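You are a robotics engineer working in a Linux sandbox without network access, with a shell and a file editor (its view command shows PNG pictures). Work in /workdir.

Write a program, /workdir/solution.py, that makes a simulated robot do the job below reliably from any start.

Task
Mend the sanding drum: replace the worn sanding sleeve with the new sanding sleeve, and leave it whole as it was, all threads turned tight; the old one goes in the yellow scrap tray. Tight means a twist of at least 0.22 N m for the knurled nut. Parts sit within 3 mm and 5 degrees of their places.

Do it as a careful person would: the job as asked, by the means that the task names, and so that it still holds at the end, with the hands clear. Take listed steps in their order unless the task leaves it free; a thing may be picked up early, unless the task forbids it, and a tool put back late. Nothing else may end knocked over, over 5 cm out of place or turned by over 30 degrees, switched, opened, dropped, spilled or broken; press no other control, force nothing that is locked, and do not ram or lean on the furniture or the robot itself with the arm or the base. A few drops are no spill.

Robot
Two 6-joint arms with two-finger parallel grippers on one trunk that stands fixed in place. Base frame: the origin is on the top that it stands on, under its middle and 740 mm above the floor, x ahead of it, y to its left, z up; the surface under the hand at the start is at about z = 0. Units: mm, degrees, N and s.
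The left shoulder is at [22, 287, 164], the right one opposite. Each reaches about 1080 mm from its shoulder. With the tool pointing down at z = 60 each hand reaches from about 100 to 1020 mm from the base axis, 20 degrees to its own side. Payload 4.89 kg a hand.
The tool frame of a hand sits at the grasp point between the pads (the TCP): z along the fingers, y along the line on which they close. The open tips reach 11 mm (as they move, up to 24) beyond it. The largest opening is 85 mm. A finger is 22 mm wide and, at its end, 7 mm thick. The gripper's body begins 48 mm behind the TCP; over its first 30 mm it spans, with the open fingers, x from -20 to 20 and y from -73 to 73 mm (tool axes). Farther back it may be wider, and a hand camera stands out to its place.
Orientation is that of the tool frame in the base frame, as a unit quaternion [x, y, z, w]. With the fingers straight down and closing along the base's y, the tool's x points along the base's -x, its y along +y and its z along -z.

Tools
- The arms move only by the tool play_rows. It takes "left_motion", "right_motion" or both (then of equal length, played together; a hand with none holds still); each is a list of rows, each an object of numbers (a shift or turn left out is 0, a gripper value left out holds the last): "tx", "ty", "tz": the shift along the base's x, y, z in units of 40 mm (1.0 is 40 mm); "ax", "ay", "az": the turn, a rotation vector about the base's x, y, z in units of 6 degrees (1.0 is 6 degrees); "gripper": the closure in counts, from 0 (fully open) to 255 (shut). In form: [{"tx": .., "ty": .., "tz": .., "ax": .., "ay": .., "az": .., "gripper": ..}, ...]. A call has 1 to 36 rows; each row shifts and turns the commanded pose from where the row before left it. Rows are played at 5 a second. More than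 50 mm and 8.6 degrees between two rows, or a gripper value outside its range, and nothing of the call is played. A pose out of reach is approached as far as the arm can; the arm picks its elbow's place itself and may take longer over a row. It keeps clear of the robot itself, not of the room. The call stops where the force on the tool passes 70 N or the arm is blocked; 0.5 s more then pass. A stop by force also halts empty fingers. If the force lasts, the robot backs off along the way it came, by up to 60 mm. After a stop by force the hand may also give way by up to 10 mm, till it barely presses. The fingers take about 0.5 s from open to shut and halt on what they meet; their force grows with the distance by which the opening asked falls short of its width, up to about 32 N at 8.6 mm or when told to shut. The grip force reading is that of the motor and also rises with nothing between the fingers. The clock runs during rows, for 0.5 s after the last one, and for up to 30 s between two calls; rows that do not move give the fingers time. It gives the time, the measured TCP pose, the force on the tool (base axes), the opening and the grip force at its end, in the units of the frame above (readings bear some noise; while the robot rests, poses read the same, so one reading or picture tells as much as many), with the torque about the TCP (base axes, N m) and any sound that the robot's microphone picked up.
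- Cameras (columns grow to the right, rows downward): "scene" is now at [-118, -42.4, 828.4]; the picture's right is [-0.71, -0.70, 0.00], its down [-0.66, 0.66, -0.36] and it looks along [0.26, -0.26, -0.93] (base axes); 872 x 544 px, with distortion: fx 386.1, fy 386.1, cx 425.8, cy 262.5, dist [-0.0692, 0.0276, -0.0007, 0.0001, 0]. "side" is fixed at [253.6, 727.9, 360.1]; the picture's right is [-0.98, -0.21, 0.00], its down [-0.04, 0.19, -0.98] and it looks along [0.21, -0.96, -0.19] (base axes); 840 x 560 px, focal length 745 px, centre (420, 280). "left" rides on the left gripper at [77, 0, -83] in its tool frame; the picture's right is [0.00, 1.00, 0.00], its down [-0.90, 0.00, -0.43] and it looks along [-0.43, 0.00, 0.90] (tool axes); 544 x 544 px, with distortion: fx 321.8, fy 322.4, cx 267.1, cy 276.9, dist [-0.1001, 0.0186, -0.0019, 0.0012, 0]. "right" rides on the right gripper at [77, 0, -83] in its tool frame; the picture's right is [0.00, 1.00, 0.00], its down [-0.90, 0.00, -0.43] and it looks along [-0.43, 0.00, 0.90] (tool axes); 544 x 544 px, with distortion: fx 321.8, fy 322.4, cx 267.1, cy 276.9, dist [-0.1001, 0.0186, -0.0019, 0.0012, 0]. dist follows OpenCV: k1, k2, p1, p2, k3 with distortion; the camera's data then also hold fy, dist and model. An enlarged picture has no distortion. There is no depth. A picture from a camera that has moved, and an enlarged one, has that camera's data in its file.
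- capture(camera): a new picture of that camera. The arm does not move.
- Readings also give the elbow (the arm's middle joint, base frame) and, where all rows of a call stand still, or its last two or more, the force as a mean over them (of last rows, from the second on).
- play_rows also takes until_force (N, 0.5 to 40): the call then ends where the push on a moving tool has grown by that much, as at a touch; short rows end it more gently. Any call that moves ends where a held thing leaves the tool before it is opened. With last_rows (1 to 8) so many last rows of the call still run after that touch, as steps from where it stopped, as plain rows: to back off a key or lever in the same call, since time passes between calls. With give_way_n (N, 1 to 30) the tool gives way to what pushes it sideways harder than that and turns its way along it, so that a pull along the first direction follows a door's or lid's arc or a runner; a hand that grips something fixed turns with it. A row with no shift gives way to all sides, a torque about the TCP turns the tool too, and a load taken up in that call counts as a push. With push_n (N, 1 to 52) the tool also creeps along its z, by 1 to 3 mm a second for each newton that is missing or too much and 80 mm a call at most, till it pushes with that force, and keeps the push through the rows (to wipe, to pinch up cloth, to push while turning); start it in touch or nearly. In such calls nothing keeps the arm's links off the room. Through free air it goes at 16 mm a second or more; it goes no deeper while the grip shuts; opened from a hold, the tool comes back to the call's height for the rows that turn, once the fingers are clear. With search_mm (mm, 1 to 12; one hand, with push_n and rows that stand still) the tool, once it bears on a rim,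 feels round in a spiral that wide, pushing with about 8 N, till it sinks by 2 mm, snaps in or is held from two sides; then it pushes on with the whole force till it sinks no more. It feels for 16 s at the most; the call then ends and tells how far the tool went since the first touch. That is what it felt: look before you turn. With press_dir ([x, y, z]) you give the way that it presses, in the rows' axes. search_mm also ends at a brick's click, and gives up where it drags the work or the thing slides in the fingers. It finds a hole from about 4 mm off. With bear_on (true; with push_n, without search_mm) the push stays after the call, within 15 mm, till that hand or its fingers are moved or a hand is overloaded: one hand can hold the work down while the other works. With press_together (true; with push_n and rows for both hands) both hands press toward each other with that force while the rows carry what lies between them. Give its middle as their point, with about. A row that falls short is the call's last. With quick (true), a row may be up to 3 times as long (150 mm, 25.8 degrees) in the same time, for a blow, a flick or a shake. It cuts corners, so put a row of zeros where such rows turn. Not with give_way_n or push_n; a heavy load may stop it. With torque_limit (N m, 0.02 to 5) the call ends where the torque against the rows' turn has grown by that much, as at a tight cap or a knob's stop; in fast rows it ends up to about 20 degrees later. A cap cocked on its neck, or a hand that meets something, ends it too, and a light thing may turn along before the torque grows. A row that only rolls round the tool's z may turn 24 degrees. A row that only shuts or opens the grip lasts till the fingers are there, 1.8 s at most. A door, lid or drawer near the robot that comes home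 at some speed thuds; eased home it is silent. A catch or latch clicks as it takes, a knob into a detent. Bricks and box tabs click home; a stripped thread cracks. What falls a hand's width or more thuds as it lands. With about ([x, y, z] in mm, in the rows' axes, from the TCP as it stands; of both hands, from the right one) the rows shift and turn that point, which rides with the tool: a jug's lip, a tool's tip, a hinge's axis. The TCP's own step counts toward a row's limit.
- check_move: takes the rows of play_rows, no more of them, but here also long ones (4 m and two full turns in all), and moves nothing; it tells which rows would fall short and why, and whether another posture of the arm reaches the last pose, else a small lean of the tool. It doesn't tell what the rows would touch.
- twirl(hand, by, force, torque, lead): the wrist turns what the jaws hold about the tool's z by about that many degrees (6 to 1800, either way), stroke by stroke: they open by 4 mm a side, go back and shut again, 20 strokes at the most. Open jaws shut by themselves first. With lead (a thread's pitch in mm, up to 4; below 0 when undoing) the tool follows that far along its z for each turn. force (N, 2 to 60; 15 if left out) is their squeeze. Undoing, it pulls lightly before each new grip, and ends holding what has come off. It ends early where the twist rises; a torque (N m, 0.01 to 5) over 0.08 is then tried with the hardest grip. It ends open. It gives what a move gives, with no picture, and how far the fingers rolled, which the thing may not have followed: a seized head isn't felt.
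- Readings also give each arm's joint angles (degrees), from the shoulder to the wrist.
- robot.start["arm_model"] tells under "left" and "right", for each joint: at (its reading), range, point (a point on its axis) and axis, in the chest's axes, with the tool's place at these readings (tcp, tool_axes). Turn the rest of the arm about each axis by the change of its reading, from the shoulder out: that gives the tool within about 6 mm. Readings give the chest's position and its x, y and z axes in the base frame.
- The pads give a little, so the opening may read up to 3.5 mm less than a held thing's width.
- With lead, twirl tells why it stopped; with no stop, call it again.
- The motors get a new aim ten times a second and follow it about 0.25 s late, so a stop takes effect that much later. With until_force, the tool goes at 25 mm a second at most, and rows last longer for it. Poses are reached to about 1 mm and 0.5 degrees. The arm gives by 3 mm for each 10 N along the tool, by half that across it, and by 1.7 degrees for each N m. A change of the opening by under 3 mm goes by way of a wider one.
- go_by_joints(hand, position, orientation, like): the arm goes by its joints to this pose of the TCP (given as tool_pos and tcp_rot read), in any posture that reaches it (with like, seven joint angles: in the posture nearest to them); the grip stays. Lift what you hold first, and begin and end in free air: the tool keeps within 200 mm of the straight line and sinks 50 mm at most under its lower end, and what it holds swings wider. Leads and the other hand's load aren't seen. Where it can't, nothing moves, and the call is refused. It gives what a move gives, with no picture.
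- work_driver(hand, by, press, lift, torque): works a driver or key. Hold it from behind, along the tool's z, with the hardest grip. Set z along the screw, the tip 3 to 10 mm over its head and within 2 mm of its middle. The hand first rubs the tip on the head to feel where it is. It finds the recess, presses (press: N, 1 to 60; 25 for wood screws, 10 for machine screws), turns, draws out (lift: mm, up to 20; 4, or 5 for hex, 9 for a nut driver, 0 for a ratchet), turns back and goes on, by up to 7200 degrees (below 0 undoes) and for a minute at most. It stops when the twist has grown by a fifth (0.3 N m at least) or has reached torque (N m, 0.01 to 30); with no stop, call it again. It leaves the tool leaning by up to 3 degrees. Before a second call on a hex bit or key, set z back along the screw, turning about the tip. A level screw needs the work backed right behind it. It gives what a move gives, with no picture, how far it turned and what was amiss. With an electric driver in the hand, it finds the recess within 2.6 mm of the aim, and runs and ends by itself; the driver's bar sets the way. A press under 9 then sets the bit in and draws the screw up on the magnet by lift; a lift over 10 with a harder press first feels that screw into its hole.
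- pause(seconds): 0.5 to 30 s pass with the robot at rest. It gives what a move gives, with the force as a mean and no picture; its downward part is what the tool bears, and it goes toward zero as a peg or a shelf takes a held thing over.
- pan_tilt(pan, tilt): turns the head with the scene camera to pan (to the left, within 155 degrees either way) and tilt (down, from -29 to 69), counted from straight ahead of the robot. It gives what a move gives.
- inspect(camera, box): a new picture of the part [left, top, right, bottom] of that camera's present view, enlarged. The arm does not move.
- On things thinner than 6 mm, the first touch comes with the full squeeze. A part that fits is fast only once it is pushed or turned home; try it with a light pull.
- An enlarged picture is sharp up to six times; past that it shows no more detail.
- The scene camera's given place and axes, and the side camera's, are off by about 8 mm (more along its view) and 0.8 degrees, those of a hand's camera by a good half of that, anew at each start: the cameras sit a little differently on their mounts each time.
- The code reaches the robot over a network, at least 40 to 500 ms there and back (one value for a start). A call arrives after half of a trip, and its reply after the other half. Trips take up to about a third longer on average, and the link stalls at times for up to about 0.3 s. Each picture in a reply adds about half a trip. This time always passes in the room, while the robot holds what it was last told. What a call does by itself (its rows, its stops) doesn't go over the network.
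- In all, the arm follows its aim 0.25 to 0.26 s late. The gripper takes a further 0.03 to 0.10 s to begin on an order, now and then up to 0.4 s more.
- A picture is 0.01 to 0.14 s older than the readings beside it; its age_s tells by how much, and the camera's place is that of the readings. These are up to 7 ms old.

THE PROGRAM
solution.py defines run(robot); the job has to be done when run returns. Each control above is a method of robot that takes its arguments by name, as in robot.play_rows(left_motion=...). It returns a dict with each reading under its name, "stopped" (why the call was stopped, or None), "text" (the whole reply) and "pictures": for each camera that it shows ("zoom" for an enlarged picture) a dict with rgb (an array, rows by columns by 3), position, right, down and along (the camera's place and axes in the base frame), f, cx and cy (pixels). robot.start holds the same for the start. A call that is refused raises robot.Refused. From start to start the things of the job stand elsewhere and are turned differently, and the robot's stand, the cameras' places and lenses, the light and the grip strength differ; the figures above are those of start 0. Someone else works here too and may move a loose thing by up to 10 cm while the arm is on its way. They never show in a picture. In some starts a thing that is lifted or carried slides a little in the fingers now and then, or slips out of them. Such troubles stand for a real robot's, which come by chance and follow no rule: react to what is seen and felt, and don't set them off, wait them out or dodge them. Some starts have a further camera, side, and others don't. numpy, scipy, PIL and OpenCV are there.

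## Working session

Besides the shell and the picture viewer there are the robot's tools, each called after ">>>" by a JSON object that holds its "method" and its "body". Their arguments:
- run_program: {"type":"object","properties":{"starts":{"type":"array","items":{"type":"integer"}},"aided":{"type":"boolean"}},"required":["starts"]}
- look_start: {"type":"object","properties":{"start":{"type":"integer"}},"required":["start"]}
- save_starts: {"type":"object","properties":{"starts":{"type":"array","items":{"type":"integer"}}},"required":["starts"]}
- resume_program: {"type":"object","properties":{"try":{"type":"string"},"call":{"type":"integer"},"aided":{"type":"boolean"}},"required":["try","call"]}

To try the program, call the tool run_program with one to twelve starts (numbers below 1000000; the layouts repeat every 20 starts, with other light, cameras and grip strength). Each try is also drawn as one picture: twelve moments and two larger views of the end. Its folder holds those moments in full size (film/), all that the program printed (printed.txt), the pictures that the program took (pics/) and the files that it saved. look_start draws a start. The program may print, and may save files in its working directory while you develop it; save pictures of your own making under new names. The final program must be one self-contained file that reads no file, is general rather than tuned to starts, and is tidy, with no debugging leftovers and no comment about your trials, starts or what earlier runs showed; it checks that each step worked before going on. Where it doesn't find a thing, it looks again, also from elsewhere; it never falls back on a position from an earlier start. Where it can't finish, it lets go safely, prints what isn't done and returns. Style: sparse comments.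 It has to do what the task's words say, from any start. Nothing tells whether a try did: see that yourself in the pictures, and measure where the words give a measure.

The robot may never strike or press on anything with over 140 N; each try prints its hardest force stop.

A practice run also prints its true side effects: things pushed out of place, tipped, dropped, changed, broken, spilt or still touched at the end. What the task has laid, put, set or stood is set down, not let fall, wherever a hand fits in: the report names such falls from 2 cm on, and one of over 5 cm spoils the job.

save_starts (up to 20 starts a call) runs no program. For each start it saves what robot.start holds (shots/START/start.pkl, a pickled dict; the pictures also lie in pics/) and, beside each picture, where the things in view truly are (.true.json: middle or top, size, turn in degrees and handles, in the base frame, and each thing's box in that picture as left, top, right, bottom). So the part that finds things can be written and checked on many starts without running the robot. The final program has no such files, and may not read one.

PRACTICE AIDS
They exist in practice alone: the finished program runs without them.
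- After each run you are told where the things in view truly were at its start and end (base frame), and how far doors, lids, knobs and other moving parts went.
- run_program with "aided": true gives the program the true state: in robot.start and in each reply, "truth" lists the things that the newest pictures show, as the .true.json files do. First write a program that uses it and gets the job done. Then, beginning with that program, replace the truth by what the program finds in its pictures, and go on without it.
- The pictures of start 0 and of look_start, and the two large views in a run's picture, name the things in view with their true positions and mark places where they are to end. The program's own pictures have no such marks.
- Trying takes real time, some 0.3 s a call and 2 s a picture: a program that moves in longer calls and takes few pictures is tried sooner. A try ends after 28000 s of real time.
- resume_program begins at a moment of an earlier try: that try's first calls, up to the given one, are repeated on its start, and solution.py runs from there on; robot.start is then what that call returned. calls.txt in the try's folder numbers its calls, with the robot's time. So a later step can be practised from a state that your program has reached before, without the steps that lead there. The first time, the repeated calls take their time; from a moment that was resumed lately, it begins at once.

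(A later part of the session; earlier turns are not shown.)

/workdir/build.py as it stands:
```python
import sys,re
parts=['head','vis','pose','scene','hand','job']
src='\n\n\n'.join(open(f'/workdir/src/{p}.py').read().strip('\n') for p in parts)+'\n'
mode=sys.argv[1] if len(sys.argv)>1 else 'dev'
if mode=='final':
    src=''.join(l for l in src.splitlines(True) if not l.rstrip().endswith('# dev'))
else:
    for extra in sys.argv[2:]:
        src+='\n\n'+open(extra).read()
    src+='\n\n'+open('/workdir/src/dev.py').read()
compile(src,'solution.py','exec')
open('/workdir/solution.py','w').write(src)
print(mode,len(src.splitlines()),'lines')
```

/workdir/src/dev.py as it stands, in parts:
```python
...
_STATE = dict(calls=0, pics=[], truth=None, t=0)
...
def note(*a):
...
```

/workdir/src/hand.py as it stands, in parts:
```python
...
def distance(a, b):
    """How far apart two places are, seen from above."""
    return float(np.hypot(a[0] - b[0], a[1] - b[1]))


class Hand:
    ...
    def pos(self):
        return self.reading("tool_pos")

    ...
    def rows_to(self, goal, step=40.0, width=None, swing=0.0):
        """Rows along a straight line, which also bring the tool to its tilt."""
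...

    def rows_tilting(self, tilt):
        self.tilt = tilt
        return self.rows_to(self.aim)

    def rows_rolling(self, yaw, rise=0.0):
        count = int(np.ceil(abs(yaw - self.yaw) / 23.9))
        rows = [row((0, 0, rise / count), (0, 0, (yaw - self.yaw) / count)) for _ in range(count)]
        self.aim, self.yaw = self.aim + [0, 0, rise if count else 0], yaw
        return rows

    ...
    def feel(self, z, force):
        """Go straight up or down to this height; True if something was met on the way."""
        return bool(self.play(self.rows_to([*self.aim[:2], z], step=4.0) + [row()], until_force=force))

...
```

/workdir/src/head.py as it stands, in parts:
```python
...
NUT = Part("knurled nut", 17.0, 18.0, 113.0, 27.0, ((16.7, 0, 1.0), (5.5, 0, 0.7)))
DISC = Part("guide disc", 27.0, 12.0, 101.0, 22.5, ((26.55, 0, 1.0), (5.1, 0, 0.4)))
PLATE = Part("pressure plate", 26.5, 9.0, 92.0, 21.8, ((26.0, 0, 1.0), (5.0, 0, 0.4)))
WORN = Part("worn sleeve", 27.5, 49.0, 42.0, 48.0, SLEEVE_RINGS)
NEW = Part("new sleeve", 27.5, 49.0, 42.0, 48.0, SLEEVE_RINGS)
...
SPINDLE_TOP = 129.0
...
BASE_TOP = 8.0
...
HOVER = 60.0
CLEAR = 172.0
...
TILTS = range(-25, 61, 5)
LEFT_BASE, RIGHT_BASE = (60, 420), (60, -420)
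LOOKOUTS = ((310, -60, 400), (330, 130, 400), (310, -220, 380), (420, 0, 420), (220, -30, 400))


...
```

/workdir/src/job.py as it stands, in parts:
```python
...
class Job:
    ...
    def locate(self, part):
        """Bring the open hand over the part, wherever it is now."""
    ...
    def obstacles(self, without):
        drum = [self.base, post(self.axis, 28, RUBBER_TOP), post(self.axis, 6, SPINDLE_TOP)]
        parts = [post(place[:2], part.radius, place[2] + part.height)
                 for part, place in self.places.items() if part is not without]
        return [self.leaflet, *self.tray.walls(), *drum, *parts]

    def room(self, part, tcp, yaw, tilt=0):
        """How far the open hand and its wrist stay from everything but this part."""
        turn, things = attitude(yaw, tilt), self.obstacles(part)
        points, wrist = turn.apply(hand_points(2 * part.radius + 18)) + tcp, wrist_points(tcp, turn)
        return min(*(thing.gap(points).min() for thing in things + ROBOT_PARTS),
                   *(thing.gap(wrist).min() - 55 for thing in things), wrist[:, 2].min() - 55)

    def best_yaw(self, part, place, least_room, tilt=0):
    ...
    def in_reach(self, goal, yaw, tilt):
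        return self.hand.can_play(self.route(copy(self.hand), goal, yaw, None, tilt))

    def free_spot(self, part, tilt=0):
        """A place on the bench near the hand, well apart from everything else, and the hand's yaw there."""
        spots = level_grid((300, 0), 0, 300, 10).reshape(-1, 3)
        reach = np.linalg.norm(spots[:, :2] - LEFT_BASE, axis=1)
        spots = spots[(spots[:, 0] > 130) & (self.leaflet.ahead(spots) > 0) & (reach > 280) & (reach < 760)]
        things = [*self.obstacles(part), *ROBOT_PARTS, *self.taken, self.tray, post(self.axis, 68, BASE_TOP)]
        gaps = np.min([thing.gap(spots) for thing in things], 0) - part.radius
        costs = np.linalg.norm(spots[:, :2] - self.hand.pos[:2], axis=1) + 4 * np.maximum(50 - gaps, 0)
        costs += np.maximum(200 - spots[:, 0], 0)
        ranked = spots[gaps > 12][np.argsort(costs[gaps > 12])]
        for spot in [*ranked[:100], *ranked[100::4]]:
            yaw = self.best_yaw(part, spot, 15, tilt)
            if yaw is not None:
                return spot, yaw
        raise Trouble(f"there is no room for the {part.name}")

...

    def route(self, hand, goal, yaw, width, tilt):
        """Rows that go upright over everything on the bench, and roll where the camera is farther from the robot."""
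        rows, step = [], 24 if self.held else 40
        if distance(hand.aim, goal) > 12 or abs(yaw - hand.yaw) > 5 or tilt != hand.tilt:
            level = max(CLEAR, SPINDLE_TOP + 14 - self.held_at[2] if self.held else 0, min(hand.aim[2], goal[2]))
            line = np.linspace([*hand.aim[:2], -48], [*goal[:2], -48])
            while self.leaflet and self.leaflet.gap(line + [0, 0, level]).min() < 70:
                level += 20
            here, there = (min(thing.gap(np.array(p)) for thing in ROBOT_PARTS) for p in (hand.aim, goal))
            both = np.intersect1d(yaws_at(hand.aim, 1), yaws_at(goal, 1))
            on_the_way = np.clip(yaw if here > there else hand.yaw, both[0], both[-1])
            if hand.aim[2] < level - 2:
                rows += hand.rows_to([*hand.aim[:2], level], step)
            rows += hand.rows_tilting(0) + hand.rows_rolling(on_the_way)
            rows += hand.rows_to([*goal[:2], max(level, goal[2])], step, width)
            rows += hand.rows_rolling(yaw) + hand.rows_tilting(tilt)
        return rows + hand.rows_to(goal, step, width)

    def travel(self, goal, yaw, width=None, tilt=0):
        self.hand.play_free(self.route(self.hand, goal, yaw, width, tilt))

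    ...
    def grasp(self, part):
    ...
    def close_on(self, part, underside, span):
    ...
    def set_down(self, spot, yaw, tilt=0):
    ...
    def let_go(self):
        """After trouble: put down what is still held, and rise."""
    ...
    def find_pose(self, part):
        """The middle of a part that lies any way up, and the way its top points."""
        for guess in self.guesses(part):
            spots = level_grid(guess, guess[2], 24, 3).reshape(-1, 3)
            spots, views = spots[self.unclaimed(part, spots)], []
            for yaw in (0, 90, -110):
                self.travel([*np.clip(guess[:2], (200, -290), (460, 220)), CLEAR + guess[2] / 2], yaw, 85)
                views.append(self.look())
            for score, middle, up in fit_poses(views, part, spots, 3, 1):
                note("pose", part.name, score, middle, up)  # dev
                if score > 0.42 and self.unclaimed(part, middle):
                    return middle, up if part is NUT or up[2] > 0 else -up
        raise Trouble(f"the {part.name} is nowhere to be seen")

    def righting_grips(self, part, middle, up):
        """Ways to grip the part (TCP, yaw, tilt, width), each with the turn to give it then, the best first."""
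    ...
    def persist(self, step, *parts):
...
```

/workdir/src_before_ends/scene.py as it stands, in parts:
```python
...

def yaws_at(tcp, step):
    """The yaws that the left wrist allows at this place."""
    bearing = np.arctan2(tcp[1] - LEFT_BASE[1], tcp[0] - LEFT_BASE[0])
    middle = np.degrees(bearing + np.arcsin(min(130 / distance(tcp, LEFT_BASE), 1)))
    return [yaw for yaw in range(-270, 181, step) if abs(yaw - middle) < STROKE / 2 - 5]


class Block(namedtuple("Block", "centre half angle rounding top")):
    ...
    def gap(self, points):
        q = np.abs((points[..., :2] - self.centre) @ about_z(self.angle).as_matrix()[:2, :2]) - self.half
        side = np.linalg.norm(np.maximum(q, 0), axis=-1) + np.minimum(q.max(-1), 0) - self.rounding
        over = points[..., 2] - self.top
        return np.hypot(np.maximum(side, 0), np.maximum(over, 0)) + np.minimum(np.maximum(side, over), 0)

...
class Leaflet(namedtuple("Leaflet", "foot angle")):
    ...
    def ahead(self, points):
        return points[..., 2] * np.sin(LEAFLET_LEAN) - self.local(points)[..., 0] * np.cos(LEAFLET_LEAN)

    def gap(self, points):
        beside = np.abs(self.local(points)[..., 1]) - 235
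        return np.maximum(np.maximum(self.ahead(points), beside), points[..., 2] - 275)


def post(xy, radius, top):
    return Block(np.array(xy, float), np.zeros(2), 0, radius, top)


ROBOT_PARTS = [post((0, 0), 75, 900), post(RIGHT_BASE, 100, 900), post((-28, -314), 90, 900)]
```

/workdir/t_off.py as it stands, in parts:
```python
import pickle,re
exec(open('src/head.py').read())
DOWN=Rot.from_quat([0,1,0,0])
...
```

View /workdir/runs/029_start1021/film.png

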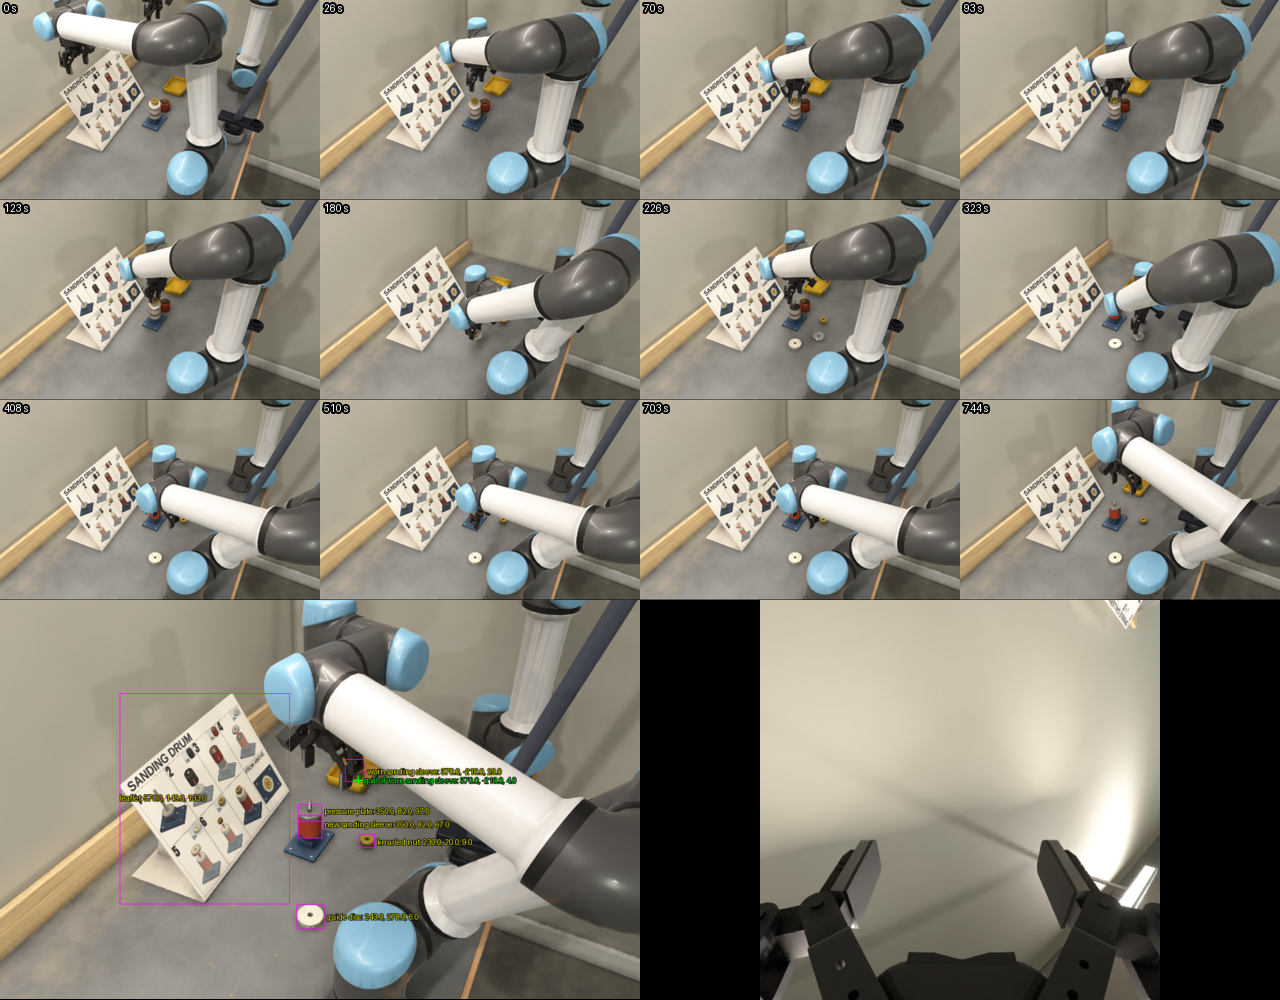

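```bash
cd /workdir; python3 - <<'E'
def sub(path, pairs):
    s=open(path).read()
    for a,b in pairs:
        assert s.count(a)==1,(path,a)
        s=s.replace(a,b)
    open(path,'w').write(s)
sub('src/head.py',[('LEFT_BASE, RIGHT_BASE = (60, 420), (60, -420)\n','LEFT_BASE, RIGHT_BASE = (60, 420), (60, -420)\nLEAST_REACH = 290.0\n')])
sub('src/scene.py',[('''def yaws_at(tcp, step):
''','''def off_base(place):
    """The nearest place over which the left hand can point straight down."""
    away = np.subtract(place[:2], LEFT_BASE)
    return LEFT_BASE + away * max(1, LEAST_REACH / np.linalg.norm(away))


def yaws_at(tcp, step):
''')])
s=open('src/job.py').read()
a=s[s.index('    def route(self'):s.index('    def travel(self')]
sub('src/job.py',[(a,'''    def route(self, hand, goal, yaw, width, tilt):
        """Rows that go upright over everything on the bench, and roll where the camera is farther from the robot."""
        rows, step = [], 24 if self.held else 40
        if distance(hand.aim, goal) > 12 or abs(yaw - hand.yaw) > 5 or tilt != hand.tilt:
            start, end = off_base(hand.aim), off_base(goal)
            level = max(CLEAR, SPINDLE_TOP + 14 - self.held_at[2] if self.held else 0, min(hand.aim[2], goal[2]))
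            line = np.linspace([*start, -48], [*end, -48])
            while self.leaflet and self.leaflet.gap(line + [0, 0, level]).min() < 70:
                level += 20
            here, there = (min(thing.gap(np.array(p)) for thing in ROBOT_PARTS) for p in (hand.aim, goal))
            both = np.intersect1d(yaws_at(start, 1), yaws_at(end, 1))
            on_the_way = np.clip(yaw if here > there else hand.yaw, both[0], both[-1])
            if hand.aim[2] < level - 2:
                rows += hand.rows_to([*hand.aim[:2], level], step)
            rows += hand.rows_tilting(0, start, step) + hand.rows_rolling(on_the_way)
            rows += hand.rows_to([*end, max(level, goal[2])], step, width)
            rows += hand.rows_rolling(yaw) + hand.rows_tilting(tilt, goal, step)
        return rows + hand.rows_to(goal, step, width)

'''),
('''                   *(thing.gap(wrist).min() - 55 for thing in things), wrist[:, 2].min() - 55)
''','''                   *(thing.gap(wrist).min() - 55 for thing in things), wrist[:, 2].min() - 55,
                   distance(wrist[1], LEFT_BASE) - LEAST_REACH + 15)
'''),
('(reach > 280) & (reach < 760)]','(reach > LEAST_REACH) & (reach < 760)]'),
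('''        costs += np.maximum(200 - spots[:, 0], 0)
''','''        costs += np.maximum(200 - spots[:, 0], 0) + np.maximum(360 - np.linalg.norm(spots[:, :2] - LEFT_BASE, axis=1), 0)
'''),
('''                self.travel([*np.clip(guess[:2], (200, -290), (460, 220)), CLEAR + guess[2] / 2], yaw, 85)
''','''                self.travel([*off_base(np.clip(guess[:2], (200, -290), (460, 240))), CLEAR + guess[2] / 2], yaw, 85)
'''),
])
sub('src/hand.py',[('''    def rows_tilting(self, tilt):
        self.tilt = tilt
        return self.rows_to(self.aim)
''','''    def rows_tilting(self, tilt, over, step):
        self.tilt = tilt
        return self.rows_to([*over[:2], self.aim[2]], step)
''')])
E
grep -n "rows_tilting" src/*.py; sed -n '/def free_spot/,/# Handling/p' src/job.py
```

```text
src/hand.py:76:    def rows_tilting(self, tilt, over, step):
src/job.py:170:            rows += hand.rows_tilting(0, start, step) + hand.rows_rolling(on_the_way)
src/job.py:172:            rows += hand.rows_rolling(yaw) + hand.rows_tilting(tilt, goal, step)
    def free_spot(self, part, tilt=0):
        """A place on the bench near the hand, well apart from everything else, and the hand's yaw there."""
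        spots = level_grid((300, 0), 0, 300, 10).reshape(-1, 3)
        reach = np.linalg.norm(spots[:, :2] - LEFT_BASE, axis=1)
        spots = spots[(spots[:, 0] > 130) & (self.leaflet.ahead(spots) > 0) & (reach > LEAST_REACH) & (reach < 760)]
        things = [*self.obstacles(part), *ROBOT_PARTS, *self.taken, self.tray, post(self.axis, 68, BASE_TOP)]
        gaps = np.min([thing.gap(spots) for thing in things], 0) - part.radius
        costs = np.linalg.norm(spots[:, :2] - self.hand.pos[:2], axis=1) + 4 * np.maximum(50 - gaps, 0)
        costs += np.maximum(200 - spots[:, 0], 0) + np.maximum(360 - np.linalg.norm(spots[:, :2] - LEFT_BASE, axis=1), 0)
        ranked = spots[gaps > 12][np.argsort(costs[gaps > 12])]
        for spot in [*ranked[:100], *ranked[100::4]]:
            yaw = self.best_yaw(part, spot, 15, tilt)
            if yaw is not None:
                return spot, yaw
        raise Trouble(f"there is no room for the {part.name}")

    # Handling
```

```bash
cd /workdir; python3 - <<'E'
s=open('src/job.py').read()
a=s[s.index("        reach = np.linalg.norm(spots[:, :2] - LEFT_BASE, axis=1)\n"):s.index("        for spot in [*ranked[:100]")]
s=s.replace(a,'''        reach = np.linalg.norm(spots[:, :2] - LEFT_BASE, axis=1)
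        things = [*self.obstacles(part), *ROBOT_PARTS, *self.taken, self.tray, post(self.axis, 68, BASE_TOP)]
        gaps = np.min([thing.gap(spots) for thing in things], 0) - part.radius
        costs = np.linalg.norm(spots[:, :2] - self.hand.pos[:2], axis=1) + 4 * np.maximum(50 - gaps, 0)
        costs += np.maximum(200 - spots[:, 0], 0) + np.maximum(360 - reach, 0)
        fit = (gaps > 12) & (spots[:, 0] > 130) & (self.leaflet.ahead(spots) > 0) & (LEAST_REACH < reach) & (reach < 760)
        ranked = spots[fit][np.argsort(costs[fit])]
''')
open('src/job.py','w').write(s)
E
cat > exp.py <<'E'
TN = {NUT.name: "knurled nut", DISC.name: "guide disc", PLATE.name: "pressure plate", WORN.name: "worn sanding sleeve", NEW.name: "new sanding sleeve"}
def true_of(part):
    t = next((t for t in _STATE["truth"] or [] if t["name"] == TN[part.name]), None)
    return t and (t["centre"], t["tilt"])
def move_to(job, part, xy):
    place, hand, up = job.locate(part), job.hand, np.array([0, 0, 1.0])
    there = next((w for w in job.righting_grips(part, np.r_[xy, part.height / 2], up)[:60] if job.in_reach(*w[:3])), None)
    if there is None:
        return None
    mid = place + [0, 0, part.height / 2]
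    tcp, yaw, tilt = next(w for w in job.righting_grips(part, mid, up) if w[2] == there[2] and job.in_reach(*w[:3]))[:3]
    job.travel(tcp + [0, 0, HOVER], yaw, 2 * part.radius + 18, tilt)
    hand.feel(tcp[2], 6)
    job.close_on(part, 0, 2 * part.radius)
    job.set_down(np.r_[there[0][:2], 0], there[1], tilt)
    job.travel([*job.axis, 220], 0)
    job.places[part] = place
    return there[1:3]
def fetch(job, part):
    job.locate(part); job.grasp(part); job.set_down(*job.free_spot(part))
def run(robot):
    job = Job(robot)
    rng = np.random.default_rng(int(abs(robot.start["left_tool_pos"][0]) * 1000))
    for step, *a in [(job.park_right_arm,), (job.survey,), (job.measure_drum,), (job.take_off, NUT), (job.take_off, DISC)]:
        job.persist(step, *a)
    out = []
    for n in range(6):
        part = (DISC, NUT, NEW)[rng.integers(3)]
        for _ in range(500):
            kind = n % 3
            if kind == 0:
                a = rng.uniform(-1.45, -0.2); xy = LEFT_BASE + rng.uniform(150, 270) * np.array([np.cos(a), np.sin(a)])
            elif kind == 1:
                a = rng.uniform(-1.3, 1.3); xy = rng.uniform(75, 140) * np.array([np.cos(a), np.sin(a)])
            else:
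                xy = rng.uniform((150, -250), (520, 300))
            gap = min(t.gap(np.r_[xy, 2]) for t in job.obstacles(part) + [job.tray]) - part.radius
            if gap > 4 and job.leaflet.ahead(np.r_[xy, 0]) > 0 and (kind < 2 or gap < 10):
                break
        tag = f"{part.name[:3]}({xy[0]:.0f},{xy[1]:.0f})"
        note("TARGET", tag)
        try:
            way = move_to(job, part, xy)
        except (Trouble, StopIteration) as e:
            note("SETUP", e); out.append(tag + " setup"); job.let_go(); job.persist(job.locate, part); continue
        if way is None:
            out.append(tag + " NOWAY"); continue
        try:
            job.persist(lambda part: fetch(job, part), part)
            out.append(f"{tag} t{way[1]} ok")
        except Trouble as e:
            note("FAILED", e); out.append(f"{tag} FAIL {e}"); break
    print("; ".join(out))
E
python3 build.py dev exp.py; awk 'length>120' src/job.py | grep -v dev$
```

```text
dev 1268 lines
        fit = (gaps > 12) & (spots[:, 0] > 130) & (self.leaflet.ahead(spots) > 0) & (LEAST_REACH < reach) & (reach < 760)
```

>>> {"method": "run_program", "body": {"starts": [1,5,8,9,14,16], "aided": true}}

```text
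start 1: the program ran to its end; ended at 1132 s after 445 calls; force stops 0; side effects: none; picture: runs/030_start1/film.png
truly, at the start (base frame, mm): new sanding sleeve middle [351.0, -24.0, 25.0], turned 33.0 degrees; pressure plate middle [350.0, 82.0, 97.0], turned -90.0 degrees; guide disc middle [350.0, 82.0, 107.0], turned -90.0 degrees; knurled nut middle [350.0, 82.0, 122.0], turned -90.0 degrees; worn sanding sleeve middle [350.0, 82.0, 67.0], turned -90.0 degrees; drum scrap top [370.0, -218.0, 4.0], turned -90.0 degrees; leaflet middle [570.0, 149.0, 133.0], turned -85.0 degrees; yellow scrap tray middle [370.0, -218.0, 15.0], turned -90.0 degrees
truly, at the end (base frame, mm): new sanding sleeve middle [408.0, -60.0, 25.0], turned -7.0 degrees; pressure plate middle [350.0, 82.0, 97.0], turned -90.0 degrees; guide disc middle [201.0, 49.0, 6.0], turned 155.0 degrees; knurled nut middle [201.0, -190.0, 9.0], turned 36.0 degrees; worn sanding sleeve middle [350.0, 82.0, 67.0], turned -90.0 degrees; drum scrap top [374.0, -219.0, 4.0], turned -89.0 degrees; yellow scrap tray middle [374.0, -219.0, 15.0], turned -89.0 degrees; leaflet middle [570.0, 149.0, 133.0], turned -85.0 degrees
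#229 t=574.1 TROUBLE <lambda> the part slipped out of the fingers
gui(207,236) t15 ok; gui(105,-42) t45 ok; knu(294,-223) t5 ok; gui(132,252) t25 ok; gui(115,47) t-25 ok; new(470,-128) t0 ok
t 1131.6 calls 445

start 5: the program ran to its end; ended at 965 s after 380 calls; force stops 0; side effects: none; picture: runs/030_start5/film.png
truly, at the start (base frame, mm): new sanding sleeve middle [357.0, -66.0, 25.0], turned 127.0 degrees; pressure plate middle [300.0, 82.0, 97.0], turned -90.0 degrees; guide disc middle [300.0, 82.0, 107.0], turned -90.0 degrees; knurled nut middle [300.0, 82.0, 122.0], turned -90.0 degrees; worn sanding sleeve middle [300.0, 82.0, 67.0], turned -90.0 degrees; drum scrap top [320.0, -218.0, 4.0], turned -90.0 degrees; leaflet middle [561.0, 157.0, 133.0], turned -89.0 degrees; yellow scrap tray middle [320.0, -218.0, 15.0], turned -90.0 degrees
truly, at the end (base frame, mm): new sanding sleeve middle [180.0, 1.0, 25.0], turned -67.0 degrees; pressure plate middle [300.0, 82.0, 97.0], turned -90.0 degrees; guide disc middle [370.0, 210.0, 6.0], turned -90.0 degrees; knurled nut middle [391.0, -20.0, 9.0], turned -162.0 degrees; worn sanding sleeve middle [300.0, 82.0, 67.0], turned -90.0 degrees; drum scrap top [320.0, -218.0, 4.0], turned -90.0 degrees; yellow scrap tray middle [320.0, -218.0, 15.0], turned -90.0 degrees; leaflet middle [561.0, 157.0, 133.0], turned -89.0 degrees
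new(218,321) t25 ok; knu(56,-99) setup; knu(421,226) t-5 ok; knu(214,328) t30 ok; new(96,69) t-25 ok; knu(363,46) t30 ok
t 965.3 calls 380

start 8: the program ran to its end; ended at 1807 s after 723 calls; force stops 0; side effects: none; picture: runs/030_start8/film.png
truly, at the start (base frame, mm): new sanding sleeve middle [188.0, -118.0, 25.0], turned 101.0 degrees; pressure plate middle [200.0, 32.0, 97.0], turned -90.0 degrees; guide disc middle [200.0, 32.0, 107.0], turned -90.0 degrees; knurled nut middle [200.0, 32.0, 122.0], turned -90.0 degrees; worn sanding sleeve middle [200.0, 32.0, 67.0], turned -90.0 degrees; drum scrap top [220.0, -268.0, 4.0], turned -90.0 degrees; leaflet middle [437.0, 140.0, 133.0], turned -96.0 degrees
truly, at the end (base frame, mm): new sanding sleeve middle [188.0, -118.0, 25.0], turned 101.0 degrees; pressure plate middle [200.0, 32.0, 97.0], turned -90.0 degrees; guide disc middle [81.0, 265.0, 6.0], turned 50.0 degrees; knurled nut middle [269.0, 139.0, 9.0], turned -50.0 degrees; worn sanding sleeve middle [200.0, 32.0, 67.0], turned -90.0 degrees; drum scrap top [220.0, -268.0, 4.0], turned -90.0 degrees; yellow scrap tray middle [220.0, -268.0, 15.0], turned -90.0 degrees; leaflet middle [437.0, 140.0, 133.0], turned -96.0 degrees
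#200 t=486.6 TROUBLE <lambda> the guide disc is nowhere to be seen
#301 t=745.0 TROUBLE <lambda> the guide disc is nowhere to be seen
#408 t=1015.5 TROUBLE <lambda> the guide disc is nowhere to be seen
#515 t=1280.8 TROUBLE <lambda> the guide disc is nowhere to be seen
#616 t=1538.9 TROUBLE <lambda> the guide disc is nowhere to be seen
#723 t=1806.9 TROUBLE <lambda> the guide disc is nowhere to be seen
gui(81,265) FAIL the guide disc is nowhere to be seen
t 1806.9 calls 723

start 9: the program ran to its end; ended at 1370 s after 504 calls; force stops 0; side effects: none; picture: runs/030_start9/film.png
truly, at the start (base frame, mm): new sanding sleeve middle [378.0, 153.0, 25.0], turned 62.0 degrees; pressure plate middle [350.0, 32.0, 97.0], turned -90.0 degrees; guide disc middle [350.0, 32.0, 107.0], turned -90.0 degrees; knurled nut middle [350.0, 32.0, 122.0], turned -90.0 degrees; worn sanding sleeve middle [350.0, 32.0, 67.0], turned -90.0 degrees; drum scrap top [259.0, -161.0, 4.0], turned -108.0 degrees; leaflet middle [592.0, 33.0, 133.0], turned -85.0 degrees; yellow scrap tray middle [259.0, -161.0, 15.0], turned -108.0 degrees
truly, at the end (base frame, mm): new sanding sleeve middle [239.0, 171.0, 25.0], turned 171.0 degrees; pressure plate middle [350.0, 32.0, 97.0], turned -90.0 degrees; guide disc middle [220.0, -10.0, 6.0], turned 50.0 degrees; knurled nut middle [139.0, 139.0, 9.0], turned 38.0 degrees; worn sanding sleeve middle [350.0, 32.0, 67.0], turned -90.0 degrees; drum scrap top [259.0, -161.0, 4.0], turned -108.0 degrees; yellow scrap tray middle [259.0, -161.0, 15.0], turned -108.0 degrees; leaflet middle [592.0, 33.0, 133.0], turned -85.0 degrees
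#134 t=312.3 TROUBLE <lambda> the part slipped out of the fingers
new(202,310) t25 ok; new(69,88) t50 ok; new(461,-119) t0 ok; new(141,269) t30 ok; knu(42,127) t35 ok; gui(292,-62) t0 ok
t 1370.3 calls 504

start 14: the program crashed; ended at 812 s after 297 calls; force stops 0; side effects: none; picture: runs/030_start14/film.png
truly, at the start (base frame, mm): new sanding sleeve middle [170.0, -26.0, 25.0], turned 124.0 degrees; pressure plate middle [250.0, 82.0, 97.0], turned -90.0 degrees; guide disc middle [250.0, 82.0, 107.0], turned -90.0 degrees; knurled nut middle [250.0, 82.0, 122.0], turned -90.0 degrees; worn sanding sleeve middle [250.0, 82.0, 67.0], turned -90.0 degrees; drum scrap top [270.0, -218.0, 4.0], turned -90.0 degrees; leaflet middle [492.0, 87.0, 133.0], turned -96.0 degrees; yellow scrap tray middle [270.0, -218.0, 15.0], turned -90.0 degrees
truly, at the end (base frame, mm): new sanding sleeve middle [170.0, -26.0, 25.0], turned 124.0 degrees; pressure plate middle [250.0, 82.0, 97.0], turned -90.0 degrees; guide disc middle [250.0, 82.0, 107.0], turned -90.0 degrees; knurled nut middle [310.0, 211.0, 16.0], turned 90.0 degrees; worn sanding sleeve middle [250.0, 82.0, 67.0], turned -90.0 degrees; drum scrap top [270.0, -218.0, 4.0], turned -90.0 degrees; leaflet middle [493.0, 87.0, 133.0], turned -96.0 degrees; yellow scrap tray middle [270.0, -218.0, 15.0], turned -90.0 degrees
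#52 t=122.3 TROUBLE take_off the part slipped out of the fingers
#114 t=298.8 TROUBLE take_off the part slipped out of the fingers
#142 t=383.6 TROUBLE take_off the part slipped out of the fingers
#171 t=478.2 TROUBLE take_off the part slipped out of the fingers
#197 t=564.4 TROUBLE take_off the fingers missed the knurled nut
#297 t=812.3 TROUBLE take_off the knurled nut does not stay upright
t 812.3 calls 297
Traceback (most recent call last):
  File "solution.py", line 1264, in run
    _run(_Proxy(robot))
    ~~~~^^^^^^^^^^^^^^^
  File "solution.py", line 1156, in run
    job.persist(step, *a)
    ~~~~~~~~~~~^^^^^^^^^^
  File "solution.py", line 1098, in persist
    self.rescue(*parts)
    ~~~~~~~~~~~^^^^^^^^
  File "solution.py", line 909, in rescue
    raise Trouble(f"the {part.name} does not stay upright")
<run_path>.Trouble: the knurled nut does not stay upright

start 16: the program ran to its end; ended at 1069 s after 401 calls; force stops 0; side effects: none; picture: runs/030_start16/film.png
truly, at the start (base frame, mm): new sanding sleeve middle [443.0, 115.0, 25.0], turned 158.0 degrees; pressure plate middle [350.0, 82.0, 97.0], turned -90.0 degrees; guide disc middle [350.0, 82.0, 107.0], turned -90.0 degrees; knurled nut middle [350.0, 82.0, 122.0], turned -90.0 degrees; worn sanding sleeve middle [350.0, 82.0, 67.0], turned -90.0 degrees; drum scrap top [370.0, -218.0, 4.0], turned -90.0 degrees; leaflet middle [608.0, 107.0, 133.0], turned -91.0 degrees; yellow scrap tray middle [370.0, -218.0, 15.0], turned -90.0 degrees
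truly, at the end (base frame, mm): new sanding sleeve middle [199.0, 49.0, 25.0], turned -15.0 degrees; pressure plate middle [350.0, 82.0, 97.0], turned -90.0 degrees; guide disc middle [429.0, 239.0, 6.0], turned -145.0 degrees; knurled nut middle [321.0, -51.0, 9.0], turned -74.0 degrees; worn sanding sleeve middle [350.0, 82.0, 67.0], turned -90.0 degrees; leaflet middle [608.0, 107.0, 133.0], turned -91.0 degrees
new(205,329) t30 ok; new(70,87) t50 ok; new(274,129) t10 ok; gui(96,239) t25 ok; new(82,34) t50 ok; gui(482,236) t-5 ok
t 1068.8 calls 401
```

```bash
cd /workdir; ls; wc -l src/*.py; ls runs | tail -30
```

```text
build.py
devlib.py
drops.py
exp.py
exp_cocked.py
exp_slips.py
final_v1.py
kin.py
lib.py
mont.py
pics
runs
shots
solution.py
src
src_before_ends
src_before_rescue
src_right_backup
start0
t_cal.py
t_cal2.py
t_col.py
t_elb.py
t_flip.py
t_hold.py
t_off.py
t_over.py
t_park.py
t_pose.py
t_pose2.py
t_prof.py
t_rad.py
t_spots.py
t_top.py
t_wide.py
v
   82 src/dev.py
  137 src/hand.py
   50 src/head.py
  568 src/job.py
   85 src/pose.py
  164 src/scene.py
  115 src/vis.py
 1201 total
028_start75
028_start76
028_start77
028_start78
028_start92
028_start93
028_start94
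028_start95
028_start96
028_start97
028_start98
028_start99
029_start1000
029_start1021
029_start1042
029_start1063
029_start1084
029_start1105
029_start1126
029_start1147
029_start1168
029_start1189
029_start1210
029_start1231
030_start1
030_start14
030_start16
030_start5
030_start8
030_start9
```

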